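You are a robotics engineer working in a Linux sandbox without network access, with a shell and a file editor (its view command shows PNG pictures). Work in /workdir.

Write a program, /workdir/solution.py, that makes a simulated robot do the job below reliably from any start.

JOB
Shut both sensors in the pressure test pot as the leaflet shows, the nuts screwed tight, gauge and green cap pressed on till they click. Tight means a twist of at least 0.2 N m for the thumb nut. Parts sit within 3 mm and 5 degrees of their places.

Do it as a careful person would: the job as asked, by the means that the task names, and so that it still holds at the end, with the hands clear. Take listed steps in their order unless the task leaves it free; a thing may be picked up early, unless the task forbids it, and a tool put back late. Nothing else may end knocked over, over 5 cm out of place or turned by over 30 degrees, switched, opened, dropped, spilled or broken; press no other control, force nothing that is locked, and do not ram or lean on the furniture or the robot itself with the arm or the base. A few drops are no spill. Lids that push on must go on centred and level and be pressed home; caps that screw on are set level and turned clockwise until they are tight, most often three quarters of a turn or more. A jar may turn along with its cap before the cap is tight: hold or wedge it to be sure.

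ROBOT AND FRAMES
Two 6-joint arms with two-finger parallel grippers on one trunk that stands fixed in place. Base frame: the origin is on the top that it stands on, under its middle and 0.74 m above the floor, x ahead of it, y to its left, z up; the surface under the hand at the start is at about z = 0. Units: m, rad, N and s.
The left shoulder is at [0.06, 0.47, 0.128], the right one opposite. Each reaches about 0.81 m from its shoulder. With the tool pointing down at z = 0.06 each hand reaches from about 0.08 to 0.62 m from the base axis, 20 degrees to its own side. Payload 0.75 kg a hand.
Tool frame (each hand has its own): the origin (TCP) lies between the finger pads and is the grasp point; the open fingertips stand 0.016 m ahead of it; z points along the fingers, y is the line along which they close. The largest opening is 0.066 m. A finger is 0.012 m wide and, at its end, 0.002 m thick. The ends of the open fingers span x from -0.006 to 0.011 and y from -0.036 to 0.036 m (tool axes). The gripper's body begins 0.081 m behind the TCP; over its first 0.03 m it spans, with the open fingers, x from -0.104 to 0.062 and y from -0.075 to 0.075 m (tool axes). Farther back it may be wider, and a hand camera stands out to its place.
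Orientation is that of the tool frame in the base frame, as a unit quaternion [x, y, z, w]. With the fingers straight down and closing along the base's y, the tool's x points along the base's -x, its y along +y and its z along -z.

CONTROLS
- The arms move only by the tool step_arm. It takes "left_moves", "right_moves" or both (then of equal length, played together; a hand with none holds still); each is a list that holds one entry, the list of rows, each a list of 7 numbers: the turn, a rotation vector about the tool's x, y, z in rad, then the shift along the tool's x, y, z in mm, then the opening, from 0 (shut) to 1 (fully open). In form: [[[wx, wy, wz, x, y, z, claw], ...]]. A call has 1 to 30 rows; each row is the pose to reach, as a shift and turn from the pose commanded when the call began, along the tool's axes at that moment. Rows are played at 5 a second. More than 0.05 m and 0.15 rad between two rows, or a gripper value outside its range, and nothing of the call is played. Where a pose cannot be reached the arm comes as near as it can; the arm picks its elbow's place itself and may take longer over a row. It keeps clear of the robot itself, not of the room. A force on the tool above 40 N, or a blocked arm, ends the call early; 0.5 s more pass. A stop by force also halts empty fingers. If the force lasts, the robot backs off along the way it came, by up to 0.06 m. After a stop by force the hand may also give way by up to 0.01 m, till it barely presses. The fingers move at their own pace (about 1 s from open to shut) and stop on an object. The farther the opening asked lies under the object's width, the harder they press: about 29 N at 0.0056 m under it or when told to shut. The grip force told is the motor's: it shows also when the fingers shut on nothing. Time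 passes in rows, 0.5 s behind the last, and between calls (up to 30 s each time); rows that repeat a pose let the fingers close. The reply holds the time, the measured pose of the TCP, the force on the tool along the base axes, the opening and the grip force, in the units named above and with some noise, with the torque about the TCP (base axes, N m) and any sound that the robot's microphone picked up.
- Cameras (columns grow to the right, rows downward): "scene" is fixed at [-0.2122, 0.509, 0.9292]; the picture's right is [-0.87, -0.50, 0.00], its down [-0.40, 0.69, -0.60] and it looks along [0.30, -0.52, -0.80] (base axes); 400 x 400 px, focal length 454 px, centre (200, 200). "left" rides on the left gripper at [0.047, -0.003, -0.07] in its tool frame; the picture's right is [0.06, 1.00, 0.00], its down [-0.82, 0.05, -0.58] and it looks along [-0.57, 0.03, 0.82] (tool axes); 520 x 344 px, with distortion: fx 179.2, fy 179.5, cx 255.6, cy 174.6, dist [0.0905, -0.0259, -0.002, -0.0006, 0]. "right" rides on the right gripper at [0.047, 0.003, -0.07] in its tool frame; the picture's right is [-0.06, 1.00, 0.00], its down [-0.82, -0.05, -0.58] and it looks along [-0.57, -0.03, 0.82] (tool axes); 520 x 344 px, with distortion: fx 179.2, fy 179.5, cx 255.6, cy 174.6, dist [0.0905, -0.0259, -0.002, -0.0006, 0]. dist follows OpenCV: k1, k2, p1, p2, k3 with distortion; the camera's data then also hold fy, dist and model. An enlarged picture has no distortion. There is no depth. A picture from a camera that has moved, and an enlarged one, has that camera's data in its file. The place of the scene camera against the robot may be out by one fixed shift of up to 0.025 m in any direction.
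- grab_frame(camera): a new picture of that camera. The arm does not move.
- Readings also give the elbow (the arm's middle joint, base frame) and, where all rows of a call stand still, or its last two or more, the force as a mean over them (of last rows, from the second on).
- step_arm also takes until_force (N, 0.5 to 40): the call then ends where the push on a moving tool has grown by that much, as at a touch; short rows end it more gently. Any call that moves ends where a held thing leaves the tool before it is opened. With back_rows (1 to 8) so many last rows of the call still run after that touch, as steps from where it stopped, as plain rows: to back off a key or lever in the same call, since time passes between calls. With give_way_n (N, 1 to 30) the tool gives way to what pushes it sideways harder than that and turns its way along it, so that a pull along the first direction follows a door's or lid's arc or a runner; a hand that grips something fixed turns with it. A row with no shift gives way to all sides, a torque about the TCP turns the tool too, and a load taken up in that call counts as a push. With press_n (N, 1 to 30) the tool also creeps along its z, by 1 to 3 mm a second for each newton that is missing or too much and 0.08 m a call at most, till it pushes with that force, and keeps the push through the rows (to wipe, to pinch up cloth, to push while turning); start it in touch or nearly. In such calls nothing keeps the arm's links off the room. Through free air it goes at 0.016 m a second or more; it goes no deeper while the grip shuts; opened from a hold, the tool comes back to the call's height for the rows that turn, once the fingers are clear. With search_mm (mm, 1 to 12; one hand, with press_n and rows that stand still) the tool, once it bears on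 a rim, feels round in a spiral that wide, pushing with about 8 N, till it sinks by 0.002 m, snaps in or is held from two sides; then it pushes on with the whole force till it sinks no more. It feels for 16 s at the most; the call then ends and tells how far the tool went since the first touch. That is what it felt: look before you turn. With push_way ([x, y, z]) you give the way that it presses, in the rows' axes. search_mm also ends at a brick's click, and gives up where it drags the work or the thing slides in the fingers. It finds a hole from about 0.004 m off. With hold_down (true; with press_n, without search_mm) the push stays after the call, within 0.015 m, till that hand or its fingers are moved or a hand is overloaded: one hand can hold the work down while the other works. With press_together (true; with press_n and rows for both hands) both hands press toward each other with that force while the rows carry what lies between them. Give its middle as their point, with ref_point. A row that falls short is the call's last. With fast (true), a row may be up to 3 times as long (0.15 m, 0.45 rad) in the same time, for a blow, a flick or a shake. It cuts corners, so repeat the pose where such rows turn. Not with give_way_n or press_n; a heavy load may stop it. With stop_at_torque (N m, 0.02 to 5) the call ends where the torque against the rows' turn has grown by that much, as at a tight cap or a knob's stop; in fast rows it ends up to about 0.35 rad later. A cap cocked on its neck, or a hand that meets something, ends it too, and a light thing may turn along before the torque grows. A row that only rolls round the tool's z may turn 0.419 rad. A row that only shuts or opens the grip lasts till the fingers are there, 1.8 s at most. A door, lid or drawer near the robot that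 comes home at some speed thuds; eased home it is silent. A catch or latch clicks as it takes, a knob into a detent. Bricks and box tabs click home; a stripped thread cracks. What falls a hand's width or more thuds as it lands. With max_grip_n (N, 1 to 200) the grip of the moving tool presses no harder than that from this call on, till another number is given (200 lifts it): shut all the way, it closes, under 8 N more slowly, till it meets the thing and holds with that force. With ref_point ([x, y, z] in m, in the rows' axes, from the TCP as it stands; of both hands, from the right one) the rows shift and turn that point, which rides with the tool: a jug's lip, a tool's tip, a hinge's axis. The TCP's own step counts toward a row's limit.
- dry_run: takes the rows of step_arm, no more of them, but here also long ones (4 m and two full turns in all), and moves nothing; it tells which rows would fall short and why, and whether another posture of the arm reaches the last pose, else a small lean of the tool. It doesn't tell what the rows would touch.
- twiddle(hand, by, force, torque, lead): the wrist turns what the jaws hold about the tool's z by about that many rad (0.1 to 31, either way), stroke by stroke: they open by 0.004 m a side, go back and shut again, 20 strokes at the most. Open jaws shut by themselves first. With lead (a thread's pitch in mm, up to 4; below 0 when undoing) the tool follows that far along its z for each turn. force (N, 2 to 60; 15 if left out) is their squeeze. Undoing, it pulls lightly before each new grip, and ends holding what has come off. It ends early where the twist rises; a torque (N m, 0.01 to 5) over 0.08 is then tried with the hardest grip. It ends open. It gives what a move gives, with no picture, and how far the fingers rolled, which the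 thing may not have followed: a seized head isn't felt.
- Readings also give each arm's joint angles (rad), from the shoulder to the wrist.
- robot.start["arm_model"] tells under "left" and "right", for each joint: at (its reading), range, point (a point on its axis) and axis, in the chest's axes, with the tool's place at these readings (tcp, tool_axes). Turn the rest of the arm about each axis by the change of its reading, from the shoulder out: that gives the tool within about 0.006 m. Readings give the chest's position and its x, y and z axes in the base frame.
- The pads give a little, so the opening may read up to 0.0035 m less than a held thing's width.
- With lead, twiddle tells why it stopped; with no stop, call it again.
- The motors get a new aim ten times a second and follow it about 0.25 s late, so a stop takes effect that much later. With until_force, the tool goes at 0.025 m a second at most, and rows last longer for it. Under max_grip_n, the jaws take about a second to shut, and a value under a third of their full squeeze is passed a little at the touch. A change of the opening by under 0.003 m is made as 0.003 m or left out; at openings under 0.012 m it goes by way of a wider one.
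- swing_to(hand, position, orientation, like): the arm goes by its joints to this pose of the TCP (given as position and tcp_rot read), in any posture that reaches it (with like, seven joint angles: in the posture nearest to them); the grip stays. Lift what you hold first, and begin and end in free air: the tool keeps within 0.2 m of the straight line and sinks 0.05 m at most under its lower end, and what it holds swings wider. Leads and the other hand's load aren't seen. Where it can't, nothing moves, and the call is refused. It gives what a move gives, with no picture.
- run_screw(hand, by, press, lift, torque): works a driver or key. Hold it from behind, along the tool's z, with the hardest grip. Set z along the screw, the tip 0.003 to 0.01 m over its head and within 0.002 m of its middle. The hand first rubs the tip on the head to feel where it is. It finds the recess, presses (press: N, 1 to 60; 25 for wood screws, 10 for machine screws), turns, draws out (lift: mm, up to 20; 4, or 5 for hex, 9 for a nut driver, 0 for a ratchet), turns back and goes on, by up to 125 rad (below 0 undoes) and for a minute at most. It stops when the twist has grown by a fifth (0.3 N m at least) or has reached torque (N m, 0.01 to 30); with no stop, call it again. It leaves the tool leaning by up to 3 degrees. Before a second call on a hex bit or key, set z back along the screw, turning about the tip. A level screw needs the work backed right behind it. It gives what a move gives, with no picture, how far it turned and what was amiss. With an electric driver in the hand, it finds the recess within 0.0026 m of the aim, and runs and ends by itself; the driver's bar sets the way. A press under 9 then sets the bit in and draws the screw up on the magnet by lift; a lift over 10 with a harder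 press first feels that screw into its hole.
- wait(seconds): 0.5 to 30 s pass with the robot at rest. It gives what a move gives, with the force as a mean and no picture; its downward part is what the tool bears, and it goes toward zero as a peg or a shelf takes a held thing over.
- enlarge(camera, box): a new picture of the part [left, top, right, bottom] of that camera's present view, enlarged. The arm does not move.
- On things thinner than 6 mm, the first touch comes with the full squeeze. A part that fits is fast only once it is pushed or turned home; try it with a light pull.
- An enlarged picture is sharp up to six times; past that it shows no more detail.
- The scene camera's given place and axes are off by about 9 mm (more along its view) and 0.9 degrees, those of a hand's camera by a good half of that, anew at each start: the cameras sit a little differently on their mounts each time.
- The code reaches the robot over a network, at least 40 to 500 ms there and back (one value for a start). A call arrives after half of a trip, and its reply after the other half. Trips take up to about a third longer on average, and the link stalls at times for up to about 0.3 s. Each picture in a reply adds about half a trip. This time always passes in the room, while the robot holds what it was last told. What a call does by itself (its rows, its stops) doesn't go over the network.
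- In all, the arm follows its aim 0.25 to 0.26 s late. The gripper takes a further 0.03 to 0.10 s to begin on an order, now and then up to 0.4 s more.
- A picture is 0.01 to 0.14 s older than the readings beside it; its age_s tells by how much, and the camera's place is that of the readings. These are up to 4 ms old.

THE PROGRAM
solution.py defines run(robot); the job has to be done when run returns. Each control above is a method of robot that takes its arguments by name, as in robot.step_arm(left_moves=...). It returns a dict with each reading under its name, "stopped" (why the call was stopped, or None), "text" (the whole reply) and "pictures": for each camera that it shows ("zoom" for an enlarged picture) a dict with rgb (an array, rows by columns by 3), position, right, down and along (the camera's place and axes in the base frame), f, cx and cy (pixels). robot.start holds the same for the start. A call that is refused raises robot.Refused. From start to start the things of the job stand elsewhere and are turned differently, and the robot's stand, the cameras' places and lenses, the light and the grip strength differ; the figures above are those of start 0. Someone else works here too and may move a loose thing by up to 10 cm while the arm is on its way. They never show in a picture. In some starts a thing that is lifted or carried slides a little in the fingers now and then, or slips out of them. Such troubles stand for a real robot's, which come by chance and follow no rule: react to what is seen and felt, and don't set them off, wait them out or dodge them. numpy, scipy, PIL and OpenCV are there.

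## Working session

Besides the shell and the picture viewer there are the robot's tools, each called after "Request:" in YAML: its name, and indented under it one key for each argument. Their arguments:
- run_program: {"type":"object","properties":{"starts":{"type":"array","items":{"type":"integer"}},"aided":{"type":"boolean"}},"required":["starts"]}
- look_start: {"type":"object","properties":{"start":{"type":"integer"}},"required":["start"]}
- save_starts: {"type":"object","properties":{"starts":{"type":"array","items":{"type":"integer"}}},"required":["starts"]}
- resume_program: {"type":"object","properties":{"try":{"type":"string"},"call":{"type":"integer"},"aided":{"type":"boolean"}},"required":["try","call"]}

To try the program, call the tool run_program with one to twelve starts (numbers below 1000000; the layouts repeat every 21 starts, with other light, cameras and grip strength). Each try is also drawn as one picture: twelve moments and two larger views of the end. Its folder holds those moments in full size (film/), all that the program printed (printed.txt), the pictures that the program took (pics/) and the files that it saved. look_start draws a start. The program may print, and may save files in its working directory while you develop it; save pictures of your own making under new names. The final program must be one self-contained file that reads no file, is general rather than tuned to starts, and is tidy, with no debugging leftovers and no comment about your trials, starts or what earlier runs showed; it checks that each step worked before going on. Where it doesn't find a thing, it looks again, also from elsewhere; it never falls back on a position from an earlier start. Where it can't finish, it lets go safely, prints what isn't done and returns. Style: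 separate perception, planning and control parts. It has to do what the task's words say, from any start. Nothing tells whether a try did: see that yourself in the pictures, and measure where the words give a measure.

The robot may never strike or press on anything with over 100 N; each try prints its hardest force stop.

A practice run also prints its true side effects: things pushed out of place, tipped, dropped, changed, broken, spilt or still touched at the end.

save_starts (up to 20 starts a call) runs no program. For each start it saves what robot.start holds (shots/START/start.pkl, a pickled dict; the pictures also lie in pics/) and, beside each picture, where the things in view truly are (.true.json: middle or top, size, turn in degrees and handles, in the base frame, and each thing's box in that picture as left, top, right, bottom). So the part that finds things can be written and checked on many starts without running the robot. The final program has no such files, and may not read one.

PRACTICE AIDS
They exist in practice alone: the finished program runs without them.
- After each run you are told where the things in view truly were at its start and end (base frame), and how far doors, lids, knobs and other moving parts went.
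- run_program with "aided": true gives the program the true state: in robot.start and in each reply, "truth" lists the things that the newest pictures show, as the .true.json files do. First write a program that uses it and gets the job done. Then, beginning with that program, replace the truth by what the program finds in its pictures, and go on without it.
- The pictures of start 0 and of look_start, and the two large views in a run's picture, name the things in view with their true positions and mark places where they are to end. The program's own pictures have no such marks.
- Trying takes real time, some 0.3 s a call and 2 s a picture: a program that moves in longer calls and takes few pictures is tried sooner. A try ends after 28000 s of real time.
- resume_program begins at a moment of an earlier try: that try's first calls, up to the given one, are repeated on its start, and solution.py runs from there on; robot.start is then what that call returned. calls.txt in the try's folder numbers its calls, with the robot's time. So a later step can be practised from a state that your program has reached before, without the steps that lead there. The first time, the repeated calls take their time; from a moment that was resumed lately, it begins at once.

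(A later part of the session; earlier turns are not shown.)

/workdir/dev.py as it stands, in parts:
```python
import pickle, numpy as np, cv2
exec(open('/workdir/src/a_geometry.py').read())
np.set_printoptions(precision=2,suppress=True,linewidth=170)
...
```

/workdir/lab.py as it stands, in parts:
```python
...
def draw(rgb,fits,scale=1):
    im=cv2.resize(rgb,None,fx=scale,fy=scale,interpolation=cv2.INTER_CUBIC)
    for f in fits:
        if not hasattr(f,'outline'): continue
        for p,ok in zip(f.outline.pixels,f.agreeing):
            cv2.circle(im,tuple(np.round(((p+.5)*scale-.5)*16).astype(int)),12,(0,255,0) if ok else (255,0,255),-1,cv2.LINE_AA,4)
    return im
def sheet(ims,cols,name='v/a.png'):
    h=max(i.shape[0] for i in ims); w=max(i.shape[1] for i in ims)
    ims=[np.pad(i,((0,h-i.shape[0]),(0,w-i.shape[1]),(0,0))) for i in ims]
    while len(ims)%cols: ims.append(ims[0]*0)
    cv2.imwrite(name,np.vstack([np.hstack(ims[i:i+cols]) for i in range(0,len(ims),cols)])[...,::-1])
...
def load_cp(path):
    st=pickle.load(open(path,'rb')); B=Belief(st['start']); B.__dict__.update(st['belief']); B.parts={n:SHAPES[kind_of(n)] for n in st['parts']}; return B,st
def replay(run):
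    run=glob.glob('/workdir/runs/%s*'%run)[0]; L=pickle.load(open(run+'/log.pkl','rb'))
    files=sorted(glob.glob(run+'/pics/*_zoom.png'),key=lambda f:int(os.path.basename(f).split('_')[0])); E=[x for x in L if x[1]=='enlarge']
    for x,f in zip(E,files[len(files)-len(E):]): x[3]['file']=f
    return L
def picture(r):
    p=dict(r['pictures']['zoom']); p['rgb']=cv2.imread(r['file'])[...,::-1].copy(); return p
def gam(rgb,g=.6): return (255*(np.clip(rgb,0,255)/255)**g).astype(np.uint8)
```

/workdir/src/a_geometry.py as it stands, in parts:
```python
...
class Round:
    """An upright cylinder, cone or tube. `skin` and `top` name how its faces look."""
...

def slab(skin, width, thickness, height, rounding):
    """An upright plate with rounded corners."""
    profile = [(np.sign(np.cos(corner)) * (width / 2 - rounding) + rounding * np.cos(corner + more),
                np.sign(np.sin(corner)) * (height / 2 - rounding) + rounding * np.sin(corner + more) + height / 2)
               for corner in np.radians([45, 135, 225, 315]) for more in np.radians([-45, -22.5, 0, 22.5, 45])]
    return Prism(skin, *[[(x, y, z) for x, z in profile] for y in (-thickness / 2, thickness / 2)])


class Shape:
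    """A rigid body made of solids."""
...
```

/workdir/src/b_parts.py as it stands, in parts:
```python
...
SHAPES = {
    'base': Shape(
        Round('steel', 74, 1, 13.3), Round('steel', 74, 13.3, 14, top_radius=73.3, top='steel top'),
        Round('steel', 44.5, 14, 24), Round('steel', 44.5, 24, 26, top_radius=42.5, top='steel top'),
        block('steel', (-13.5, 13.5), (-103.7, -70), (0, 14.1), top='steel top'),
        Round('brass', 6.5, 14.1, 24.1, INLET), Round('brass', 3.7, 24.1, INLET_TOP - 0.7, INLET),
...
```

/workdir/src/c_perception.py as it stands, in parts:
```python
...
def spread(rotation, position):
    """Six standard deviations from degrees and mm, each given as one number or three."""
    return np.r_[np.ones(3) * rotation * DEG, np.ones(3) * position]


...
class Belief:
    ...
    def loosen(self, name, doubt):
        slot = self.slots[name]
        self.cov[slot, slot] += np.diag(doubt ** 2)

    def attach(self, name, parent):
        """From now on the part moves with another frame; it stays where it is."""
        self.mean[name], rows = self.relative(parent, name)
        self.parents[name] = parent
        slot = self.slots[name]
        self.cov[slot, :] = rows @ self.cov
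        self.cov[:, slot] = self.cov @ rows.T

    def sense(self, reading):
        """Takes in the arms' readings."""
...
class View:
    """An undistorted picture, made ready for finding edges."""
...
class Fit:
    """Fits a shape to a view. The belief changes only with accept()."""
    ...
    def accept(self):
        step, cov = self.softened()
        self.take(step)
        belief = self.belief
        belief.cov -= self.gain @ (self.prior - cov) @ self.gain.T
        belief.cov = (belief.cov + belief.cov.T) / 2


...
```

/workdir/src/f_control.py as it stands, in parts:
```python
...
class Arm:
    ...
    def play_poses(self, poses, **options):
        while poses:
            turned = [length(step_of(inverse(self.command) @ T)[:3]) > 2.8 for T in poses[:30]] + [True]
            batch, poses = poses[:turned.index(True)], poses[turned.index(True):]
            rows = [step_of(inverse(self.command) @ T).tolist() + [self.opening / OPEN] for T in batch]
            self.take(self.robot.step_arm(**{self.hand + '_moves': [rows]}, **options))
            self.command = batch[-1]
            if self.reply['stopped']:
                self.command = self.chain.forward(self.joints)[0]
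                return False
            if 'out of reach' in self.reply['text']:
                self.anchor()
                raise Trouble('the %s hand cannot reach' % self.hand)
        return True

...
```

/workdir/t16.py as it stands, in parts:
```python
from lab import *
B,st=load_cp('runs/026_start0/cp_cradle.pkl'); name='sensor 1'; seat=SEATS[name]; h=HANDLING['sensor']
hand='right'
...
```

View /workdir/v/b.png

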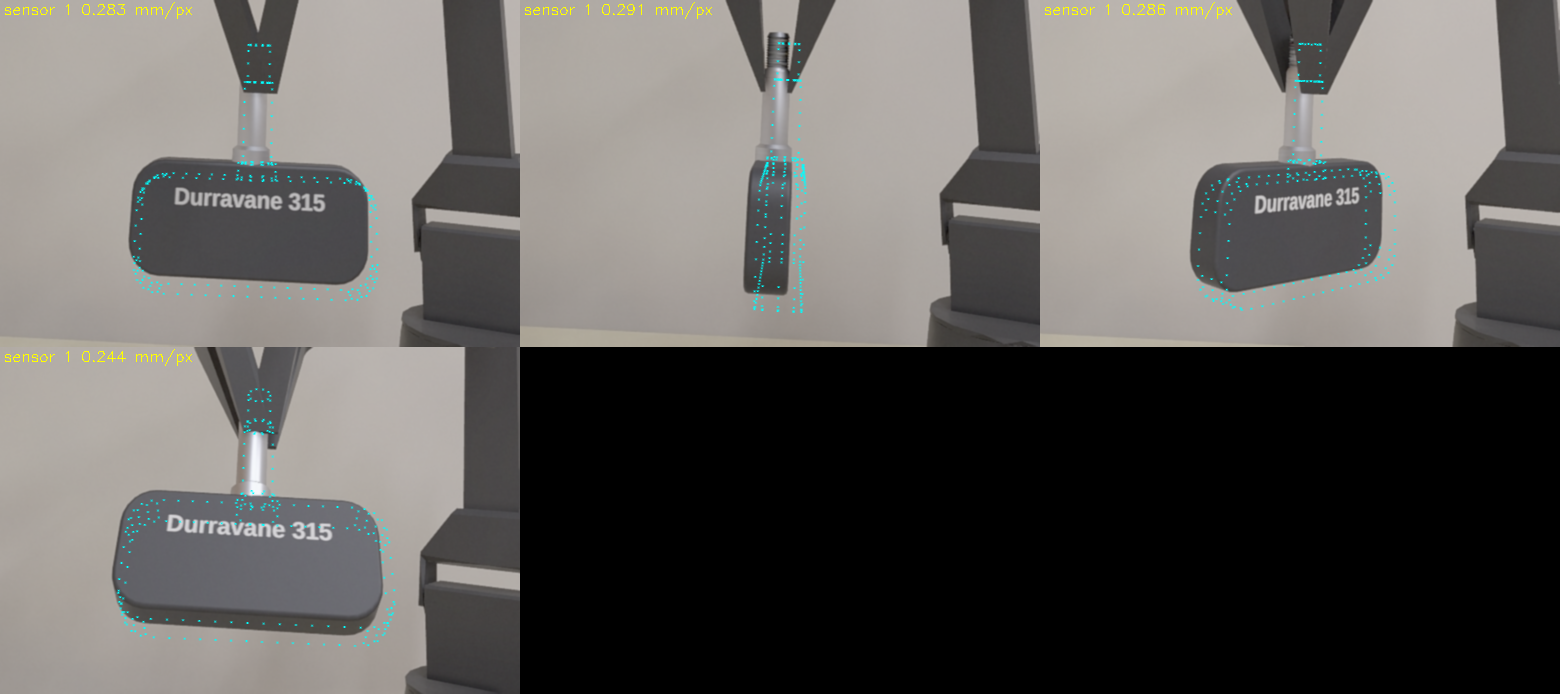

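```bash
cd /workdir; python3 - <<'E'
s=open('src/a_geometry.py').read()
s=s.replace('''def slab(skin, width, thickness, height, rounding):
    """An upright plate with rounded corners."""
    profile = [(np.sign(np.cos(corner)) * (width / 2 - rounding) + rounding * np.cos(corner + more),
                np.sign(np.sin(corner)) * (height / 2 - rounding) + rounding * np.sin(corner + more) + height / 2)
''','''def slab(skin, width, thickness, height, rounding, inset=0.0):
    """An upright plate with rounded corners."""
    radius = rounding - inset
    profile = [(np.sign(np.cos(corner)) * (width / 2 - rounding) + radius * np.cos(corner + more),
                np.sign(np.sin(corner)) * (height / 2 - rounding) + radius * np.sin(corner + more) + height / 2)
''')
open('src/a_geometry.py','w').write(s)
E
cat > t17.py <<'E'
from lab import *
L=replay('028'); L2=replay('026')
def mk(w=68,t=12,h=31,r=9,b=.9,rs=4.15,rt=3.6,rc=5.5,zc=34.5,zs=57,top=68):
    return Shape(slab('black',w,t-2*b,h,r),slab('black',w,t,h,r,b),Round('steel',rc,h,zc),Round('steel',rs,zc,zs),Round('steel',rt,zs,top))
def collect(L,last):
    B,st=load_cp('runs/026_start0/cp_cradle.pkl'); out=[]
    for n,k,kw,r in L:
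        if n<=75 or n>last: continue
        if k=='step_arm':
            B.sense(r)
            if r['right_gripper_width']<0.012 and B.parents['sensor 1'] is None: B.attach('sensor 1','right'); B.loosen('sensor 1',spread(2,1))
        if k=='enlarge':
            p=picture(r); v=View(B,kw['camera'],p)
            if kw['camera']=='left': B.loosen('left',spread(.5,3))
            f=Fit(B,v,'sensor 1'); f.accept(); import copy; out.append((copy.deepcopy(B),v,p))
    return out
SHAPES['sensor']=mk(); V=collect(L,102)+collect(L2,92)
def score(shape,show=False):
    res=[];ims=[]
    for B,v,p in V:
        m,c=B.mean,B.cov.copy(); B.parts['sensor 1']=shape; B.loosen('sensor 1',spread(1,1)); f=Fit(B,v,'sensor 1'); B.mean,B.cov=m,c
        res.append(f.share); 
        if show: ims.append(draw(gam(p['rgb']),[f]))
    if show: sheet([ims[i] for i in (1,2,4,6,8,10)],3)
    return np.array(res)
P=dict(w=68,t=12,h=31,r=9,b=.9,rs=4.15,rt=3.6,rc=5.5,zc=34.5,zs=57); best=score(mk(**P)).mean(); print(best)
for it in range(2):
  for k,d in (('h',.5),('r',1),('b',.4),('t',.3),('rs',.2),('rt',.25),('rc',.3),('zc',.8),('zs',1.5)):
    for sg in (1,-1):
        imp=False
        while True:
            Q=dict(P); Q[k]+=sg*d; s=score(mk(**Q)).mean()
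            if s>best+.001: P,best,imp=Q,s,True
            else: break
        if imp: break
  print(P,best)
print(score(mk(**P),True))
E
time python3 t17.py
```

```text
0.7947743903542948
{'w': 68, 't': 11.7, 'h': 30.5, 'r': 9, 'b': 0.9, 'rs': 4.3500000000000005, 'rt': 3.6, 'rc': 5.5, 'zc': 34.5, 'zs': 55.5} 0.8260178307003432
{'w': 68, 't': 11.7, 'h': 30.5, 'r': 9, 'b': 0.9, 'rs': 4.3500000000000005, 'rt': 3.6, 'rc': 5.5, 'zc': 34.5, 'zs': 55.5} 0.8260178307003432
[0.69 0.74 0.61 0.79 0.97 0.74 0.9  0.74 0.95 0.7  0.96 0.87 0.89 0.88 0.84 0.94]
real	0m26.054s
user	0m25.618s
sys	0m1.577s
```

```bash
cd /workdir && wc -l src/*.py dev_*.py && cat src/a_geometry.py src/b_parts.py
```

```text
  289 src/a_geometry.py
   92 src/b_parts.py
  471 src/c_perception.py
  189 src/e_planning.py
  171 src/f_control.py
  174 src/g_job.py
   31 dev_head.py
   88 dev_tail.py
 1505 total
import functools
import itertools

import cv2
import numpy as np
from scipy.spatial.transform import Rotation

# ======================================================================
# Geometry. Lengths are in mm, poses are 4 x 4 matrices.
# ======================================================================

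DEG = np.pi / 180
UP = np.array([0.0, 0.0, 1.0])


def pose(position=(0, 0, 0), rotation=None):
    T = np.eye(4)
    T[:3, 3] = position
    if rotation is not None:
        T[:3, :3] = rotation
    return T


def shift(x=0.0, y=0.0, z=0.0):
    return pose((x, y, z))


def turn(x=0.0, y=0.0, z=0.0):
    """The pose that only turns, by this rotation vector."""
    return pose(rotation=cv2.Rodrigues(np.array([x, y, z], float))[0])


def inverse(T):
    return pose(-T[:3, :3].T @ T[:3, 3], T[:3, :3].T)


def apply(T, points):
    return np.asarray(points, float) @ T[:3, :3].T + T[:3, 3]


def step_pose(step):
    """The pose for a step [rotation vector, shift]."""
    return shift(*step[3:]) @ turn(*step[:3])


def step_of(T):
    return np.r_[Rotation.from_matrix(T[:3, :3]).as_rotvec(), T[:3, 3]]


def adjoint(T):
    """Carries a small step from the frame T to the frame that T is given in."""
    R, p = T[:3, :3], T[:3, 3]
    return np.block([[R, np.zeros((3, 3))], [np.cross(p, R.T).T, R]])


def unit(v):
    v = np.asarray(v, float)
    return v / np.maximum(np.linalg.norm(v, axis=-1, keepdims=True), 1e-12)


def length(v):
    return float(np.linalg.norm(v))


def wrap(angle, period=2 * np.pi):
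    return (angle + period / 2) % period - period / 2


def bearing(v):
    return float(np.arctan2(v[1], v[0]))


def compass(angle):
    return np.array([np.cos(angle), np.sin(angle), 0.0])


def tilt_of(T):
    return float(np.arccos(np.clip(T[2, 2], -1, 1)))


class Round:
    """An upright cylinder, cone or tube. `skin` and `top` name how its faces look."""

    def __init__(self, skin, radius, z0, z1, at=(0, 0), top_radius=None, bore=0.0, top=None):
        self.skin, self.top = skin, top or skin
        self.r0, self.r1 = radius, radius if top_radius is None else top_radius
        self.z0, self.z1, self.bore = z0, z1, bore
        self.at = np.array([at[0], at[1], 0.0])
        self.slope = (self.r1 - self.r0) / (z1 - z0)

    def hit(self, eye, rays):
        """How far along each ray the solid is met, and whether on its top."""
        o = eye - self.at
        dx, dy, dz = rays.T
        cap_z, cap_r = (self.z1, self.r1) if o[2] > self.z1 else (self.z0, self.r0)
        t = (cap_z - o[2]) / dz
        rho = np.hypot(o[0] + t * dx, o[1] + t * dy)
        cap = np.where((t > 0) & (rho <= cap_r) & (rho >= self.bore), t, np.inf)
        best = cap
        walls = [(self.r0 + self.slope * (o[2] - self.z0), self.slope, -1)]
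        if self.bore:
            walls.append((self.bore, 0.0, 1))
        for r, k, side in walls:
            a = dx * dx + dy * dy - (k * dz) ** 2
            b = o[0] * dx + o[1] * dy - k * r * dz
            disc = b * b - a * (o[0] ** 2 + o[1] ** 2 - r * r)
            t = (-b + side * np.sqrt(np.maximum(disc, 0))) / a
            z = o[2] + t * dz
            met = (disc > 0) & (t > 0) & (z >= self.z0) & (z <= self.z1)
            best = np.minimum(best, np.where(met, t, np.inf))
        return best, (best == cap) & (o[2] > self.z1)

    def edges(self, eye, spacing):
        """Points and tangents on the rims and on the outline seen from `eye`."""
        points, tangents = [], []
        rims = [(self.r0, self.z0), (self.r1, self.z1)] if self.z1 - self.z0 > 0.1 else [(self.r1, self.z1)]
        if self.bore:
            rims += [(self.bore, z) for _, z in rims]
        for r, z in rims:
            a = np.linspace(0, 2 * np.pi, max(10, int(2 * np.pi * r / spacing)), endpoint=False)
            points.append(np.c_[r * np.cos(a), r * np.sin(a), np.full(len(a), z)])
            tangents.append(np.c_[-np.sin(a), np.cos(a), np.zeros(len(a))])
        o = eye - self.at
        cosine = (self.r0 + self.slope * (o[2] - self.z0)) / max(np.hypot(o[0], o[1]), 1e-9)
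        count = int(round((self.z1 - self.z0) / spacing))
        if abs(cosine) < 1 and count:
            s = (np.arange(count)[:, None] + 0.5) / count
            for side in (-1, 1):
                out = compass(bearing(o) + side * np.arccos(cosine))
                foot, head = out * self.r0 + UP * self.z0, out * self.r1 + UP * self.z1
                points.append(foot + s * (head - foot))
                tangents.append(np.tile(unit(head - foot), (count, 1)))
        return np.vstack(points) + self.at, np.vstack(tangents)

    def distance(self, points):
        """How far the points are from the solid, about; below zero inside."""
        p = points - self.at
        rho = np.hypot(p[..., 0], p[..., 1])
        radial = rho - max(self.r0, self.r1)
        if self.bore:
            radial = np.maximum(radial, self.bore - rho)
        axial = np.maximum(self.z0 - p[..., 2], p[..., 2] - self.z1)
        return np.hypot(np.maximum(radial, 0), np.maximum(axial, 0)) + np.minimum(np.maximum(radial, axial), 0)


class Prism:
    """The convex solid between two flat faces, whose corners are given in the same order."""

    def __init__(self, skin, first, second, top=None):
        self.skin, self.top = skin, top or skin
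        self.corners = np.array([first, second], float)
        low, high = self.corners
        ends = [np.cross(face[1] - face[0], face[2] - face[1]) for face in (low, high)]
        normals = unit(np.vstack([np.cross(np.roll(low, -1, axis=0) - low, high - low), *ends]))
        anchors = np.vstack([low, low[0], high[0]])
        self.normals = normals * np.sign(((anchors - self.corners.mean(axis=(0, 1))) * normals).sum(axis=1))[:, None]
        self.offsets = (self.normals * anchors).sum(axis=1)

    def hit(self, eye, rays):
        along = rays @ self.normals.T
        t = (self.offsets - self.normals @ eye) / along
        entries = np.where(along < 0, t, -np.inf)
        near, far = entries.max(axis=1), np.where(along < 0, np.inf, t).min(axis=1)
        return np.where((near < far) & (near > 0), near, np.inf), near == entries[:, -1]

    def edges(self, eye, spacing):
        low, high = self.corners
        starts = np.vstack([low, high, low])
        spans = np.vstack([np.roll(low, -1, axis=0), np.roll(high, -1, axis=0), high]) - starts
        counts = np.round(np.linalg.norm(spans, axis=1) / spacing).astype(int)
        which = np.repeat(np.arange(len(starts)), counts)
        share = np.concatenate([(np.arange(n) + 0.5) / max(n, 1) for n in counts])
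        return starts[which] + share[:, None] * spans[which], unit(spans)[which]

    def distance(self, points):
        beyond = points @ self.normals.T - self.offsets
        if len(self.normals) > 6:
            return beyond.max(axis=-1)
        return np.linalg.norm(np.maximum(beyond, 0), axis=-1) + np.minimum(beyond.max(axis=-1), 0)


def block(skin, x, y, z, top=None, top_x=None, top_y=None):
    """A box along the axes, which may taper to `top_x` and `top_y`."""
    faces = [[(xs[i], ys[j], height) for i, j in ((0, 0), (1, 0), (1, 1), (0, 1))]
             for xs, ys, height in ((x, y, z[0]), (top_x or x, top_y or y, z[1]))]
    return Prism(skin, *faces, top)


def slab(skin, width, thickness, height, rounding, inset=0.0):
    """An upright plate with rounded corners."""
    radius = rounding - inset
    profile = [(np.sign(np.cos(corner)) * (width / 2 - rounding) + radius * np.cos(corner + more),
                np.sign(np.sin(corner)) * (height / 2 - rounding) + radius * np.sin(corner + more) + height / 2)
               for corner in np.radians([45, 135, 225, 315]) for more in np.radians([-45, -22.5, 0, 22.5, 45])]
    return Prism(skin, *[[(x, y, z) for x, z in profile] for y in (-thickness / 2, thickness / 2)])


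class Shape:
    """A rigid body made of solids."""

    def __init__(self, *solids):
        self.solids = solids
        self.points = np.vstack([solid.edges(np.array([1e4, 0, 0]), 8.0)[0] for solid in solids])
        self.low, self.high = self.points.min(axis=0), self.points.max(axis=0)
        self.middle = (self.low + self.high) / 2
        self.radius = np.linalg.norm(self.points - self.middle, axis=1).max() + 1

    def distance(self, points):
        return np.min([solid.distance(points) for solid in self.solids], axis=0)


@functools.lru_cache(None)
def bar(radius, span):
    return Shape(Round('robot', radius, 0, span))


def link(start, end, radius):
    """Pose and shape of a round bar between two points."""
    span = np.subtract(end, start)
    side = unit(np.cross(span, (0.36, 0.48, 0.8)))
    return pose(start, np.c_[side, np.cross(unit(span), side), unit(span)]), bar(radius, round(length(span)))


class Chain:
    """The kinematics of one arm."""

    JOINTS = [0, 1, 3, 4, 5, 6]

    def __init__(self, model, chest):
        self.home = np.array(model['at'])[self.JOINTS]
        self.limits = np.array(model['range'])[self.JOINTS]
        self.pivots = apply(chest, np.array(model['point'])[self.JOINTS] * 1000)
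        self.axes = unit(np.array(model['axis'])[self.JOINTS]) @ chest[:3, :3].T
        axes = Rotation.from_matrix(np.array(model['tool_axes']).T).as_matrix()
        self.tool = chest @ pose(np.array(model['tcp']) * 1000, axes)
        self.shoulder, self.elbow, self.wrist = self.pivots[[1, 2, 4]]

    def forward(self, q):
        """The tool's pose, its Jacobian in the tool's frame, and the joints' places."""
        R, p = np.eye(3), np.zeros(3)
        axes, pivots = np.zeros((6, 3)), np.zeros((6, 3))
        for i in range(6):
            axes[i], pivots[i] = R @ self.axes[i], R @ self.pivots[i] + p
            R = R @ cv2.Rodrigues(self.axes[i] * (q[i] - self.home[i]))[0]
            p = pivots[i] - R @ self.pivots[i]
        T = pose(p, R) @ self.tool
        R = T[:3, :3]
        return T, np.vstack([(axes @ R).T, (np.cross(axes, T[:3, 3] - pivots) @ R).T]), pivots

    def refine(self, T, q):
        """The joint angles near q that put the tool at T, or None."""
        q = np.array(q, float)
        for _ in range(12):
            reached, J, _ = self.forward(q)
            miss = step_of(inverse(reached) @ T)
            if length(miss[:3]) < 1e-5 and length(miss[3:]) < 3e-3:
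                return q
            change = np.linalg.lstsq(J, miss, rcond=None)[0]
            q += change * min(1.0, 0.6 / np.abs(change).max())
        return None

    def solve(self, T):
        """The joint angles, elbow up, that put the tool at T, or None."""
        upper, fore = length(self.elbow - self.shoulder), length(self.wrist - self.elbow)

        def posture(wrist):
            out = wrist - self.shoulder
            span = length(out)
            lift = np.arccos(np.clip((upper ** 2 + span ** 2 - fore ** 2) / (2 * upper * span), -1, 1))
            bend = np.arccos(np.clip((upper ** 2 + fore ** 2 - span ** 2) / (2 * upper * fore), -1, 1))
            return np.array([bearing(out), -np.arcsin(out[2] / span) - lift, -bend])

        wrist = apply(T @ inverse(self.tool), self.wrist)
        if length(wrist - self.shoulder) > upper + fore - 2:
            return None
        change = posture(wrist) - posture(self.wrist)
        q = self.home.copy()
        q[:3] += wrap(change[0]) * np.sign(self.axes[0, 2]), change[1], change[2]
        for joint in (4, 5):
            reached, J, _ = self.forward(q)
            axis, which = reached[:3, :3] @ J[:3, joint], 2 if joint == 4 else 0
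            now, wanted = (v - axis * (v @ axis) for v in (reached[:3, which], T[:3, which]))
            q[joint] += np.arctan2(np.cross(now, wanted) @ axis, now @ wanted)
        q = self.refine(T, q)
        return None if q is None else wrap(q)

    def margin(self, q):
        """How far the nearest joint is from its limit."""
        return float(np.minimum(q - self.limits[:, 0], self.limits[:, 1] - q).min())


# ======================================================================
# The parts and the robot: their sizes and looks.
# ======================================================================

HANDS = ('left', 'right')
OPEN = 66.0
FINGERTIP = np.array([3.5, 0.0, 14.56])

# How a face stands out: by its lightness, its red against green and its blue against green (all as
# logarithms), and how much a step in lightness of either sign counts as well.
SKINS = {
    'ground': (0, 0, 0, 0), 'robot': (-1, 0, 0, 0), 'black': (-1, 0, 0, 0), 'hole': (-1, 0, 0, 0),
    'white': (1, 0, 0, 0), 'red': (0, 1, 0, 0), 'green': (0, -1, -0.5, 0), 'blue': (0, -0.7, 0.7, 0),
    'yellow': (0, 0, -1, 0), 'yellow top': (1, 0, -1, 0), 'brass': (0, 0.3, -1, 0), 'wood': (0, 1, -0.5, 0),
    'steel': (0, 0, 1.5, 0.6), 'steel top': (0, 0, 1.5, 0.6), 'glass': (0, -3, 1, 0.2),
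}
SKIN_NUMBER = {skin: number for number, skin in enumerate(SKINS)}
SKIN_WEIGHTS = np.array(list(SKINS.values()), float)

RODS = [62 * compass(angle * DEG) for angle in (90, 210, 330)]
ROD_TOP = 130.0
INLET = np.array([0.0, -91.1, 0.0])
INLET_TOP = 35.2
SLOT = 10.05

SHAPES = {
    'base': Shape(
        Round('steel', 74, 1, 13.3), Round('steel', 74, 13.3, 14, top_radius=73.3, top='steel top'),
        Round('steel', 44.5, 14, 24), Round('steel', 44.5, 24, 26, top_radius=42.5, top='steel top'),
        block('steel', (-13.5, 13.5), (-103.7, -70), (0, 14.1), top='steel top'),
        Round('brass', 6.5, 14.1, 24.1, INLET), Round('brass', 3.7, 24.1, INLET_TOP - 0.7, INLET),
        Round('brass', 3.7, INLET_TOP - 0.7, INLET_TOP, INLET, top_radius=3),
        *[Round('steel', 3, 14, ROD_TOP - 3, rod) for rod in RODS],
        *[Round('steel', 2.5, ROD_TOP - 3, ROD_TOP, rod, top_radius=2) for rod in RODS]),
    'lower seal': Shape(Round('black', 52.5, 0, 6, bore=45.5)),
    'upper seal': Shape(Round('red', 54, 5.7, 8, bore=45.4), Round('red', 54, 0, 5.7, bore=50.5)),
    'cradle': Shape(
        block('yellow', (-37, 37), (-21, 21), (0, 5)),
        *[block('yellow', (-37, 37), y, (5, 20), top='yellow top') for y in ((-21, -16.5), (-3.6, 3.6), (16.5, 21))],
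        *[block('yellow', x, (-21, 21), (5, 20), top='yellow top') for x in ((-37, -34.6), (34.6, 37))]),
    'sensor': Shape(slab('black', 68, 12, 30, 7), Round('steel', 5.5, 29.7, 34),
                    Round('steel', 4.15, 34, 57), Round('steel', 3.3, 57, 68)),
    'barrel': Shape(Round('glass', 50, 0, 90, bore=45.3)),
    'lid': Shape(
        Round('blue', 44.5, 0, 6), Round('blue', 72, 6, 12.2), Round('blue', 72, 12.2, 13.2, top_radius=71),
        Round('brass', 10.9, 13.2, 34.7), Round('brass', 10.9, 34.7, 35, top_radius=10.6),
        Round('hole', 4.3, 35, 35.02), *[Round('hole', 3.55, 13.2, 13.22, rod) for rod in RODS]),
    'nut': Shape(Round('brass', 7.5, 0, 5), Round('brass', 12.37, 5, 14), Round('brass', 12.37, 14, 15, top_radius=11.3)),
    'gauge': Shape(Round('brass', 4, 0, 12), Round('brass', 7.6, 12, 20),
                   Round('black', 24.9, 20.5, 42.3), Round('black', 24.9, 42.3, 43, top_radius=24.2),
                   Round('white', 22.85, 43, 43.02)),
    'cap': Shape(Round('green', 6.7, 0, 13), Round('green', 6.7, 13, 14, top_radius=5.9)),
    'holder': Shape(block('wood', (-75, 75), (-34, 34), (0, 16))),
    'leaflet': Shape(block('white', (-210, 210), (-97, 97), (0, 265), top_y=(34, 42))),
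}

MAST = [(np.eye(4), Shape(Round('robot', 52, 0, 62), Round('robot', 35, 62, 106))),
        link((-3, 0, 100), (-195, 0, 710), 23)]
ARM_FOOT = Shape(Round('robot', 113, 0, 91))


def across(side, opening, inner, outer):
    return tuple(sorted((side * (opening / 2 + inner), side * (opening / 2 + outer))))


def finger(side, opening, spare=0.0):
    """One finger in the tool's frame; `spare` makes it that much stouter."""
    return block('robot', (-23.3 - spare, 20 + spare), across(side, opening, 6 - spare, 28.8 + spare),
                 (-45, 14.56 + spare), top_x=(-1.46 - spare, 8.54 + spare),
                 top_y=across(side, opening, -0.1 - spare, 1.56 + spare))


@functools.lru_cache(None)
def gripper(opening):
    """The fingers, and the rest of the hand with its cameras, for an opening in whole mm."""
    return Shape(finger(1, opening, 0.4), finger(-1, opening, 0.4)), Shape(
        *[block('robot', (-25, 27), across(side, opening, 4, 30), (-73, -40)) for side in (1, -1)],
        block('robot', (-19, 19), (-75, 75), (-102, -72)),
        block('robot', (-43, -19), (-13, 13), (-135, -85)),
        block('robot', (-110, -58), (-26, 26), (-145, -88)),
        block('robot', (19, 63), (-12, 12), (-97, -76)),
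        Round('robot', 42, -225, -102))


def kind_of(name):
    return name.rstrip(' 123')


def other_than(hand):
    return HANDS[1 - HANDS.index(hand)]
```

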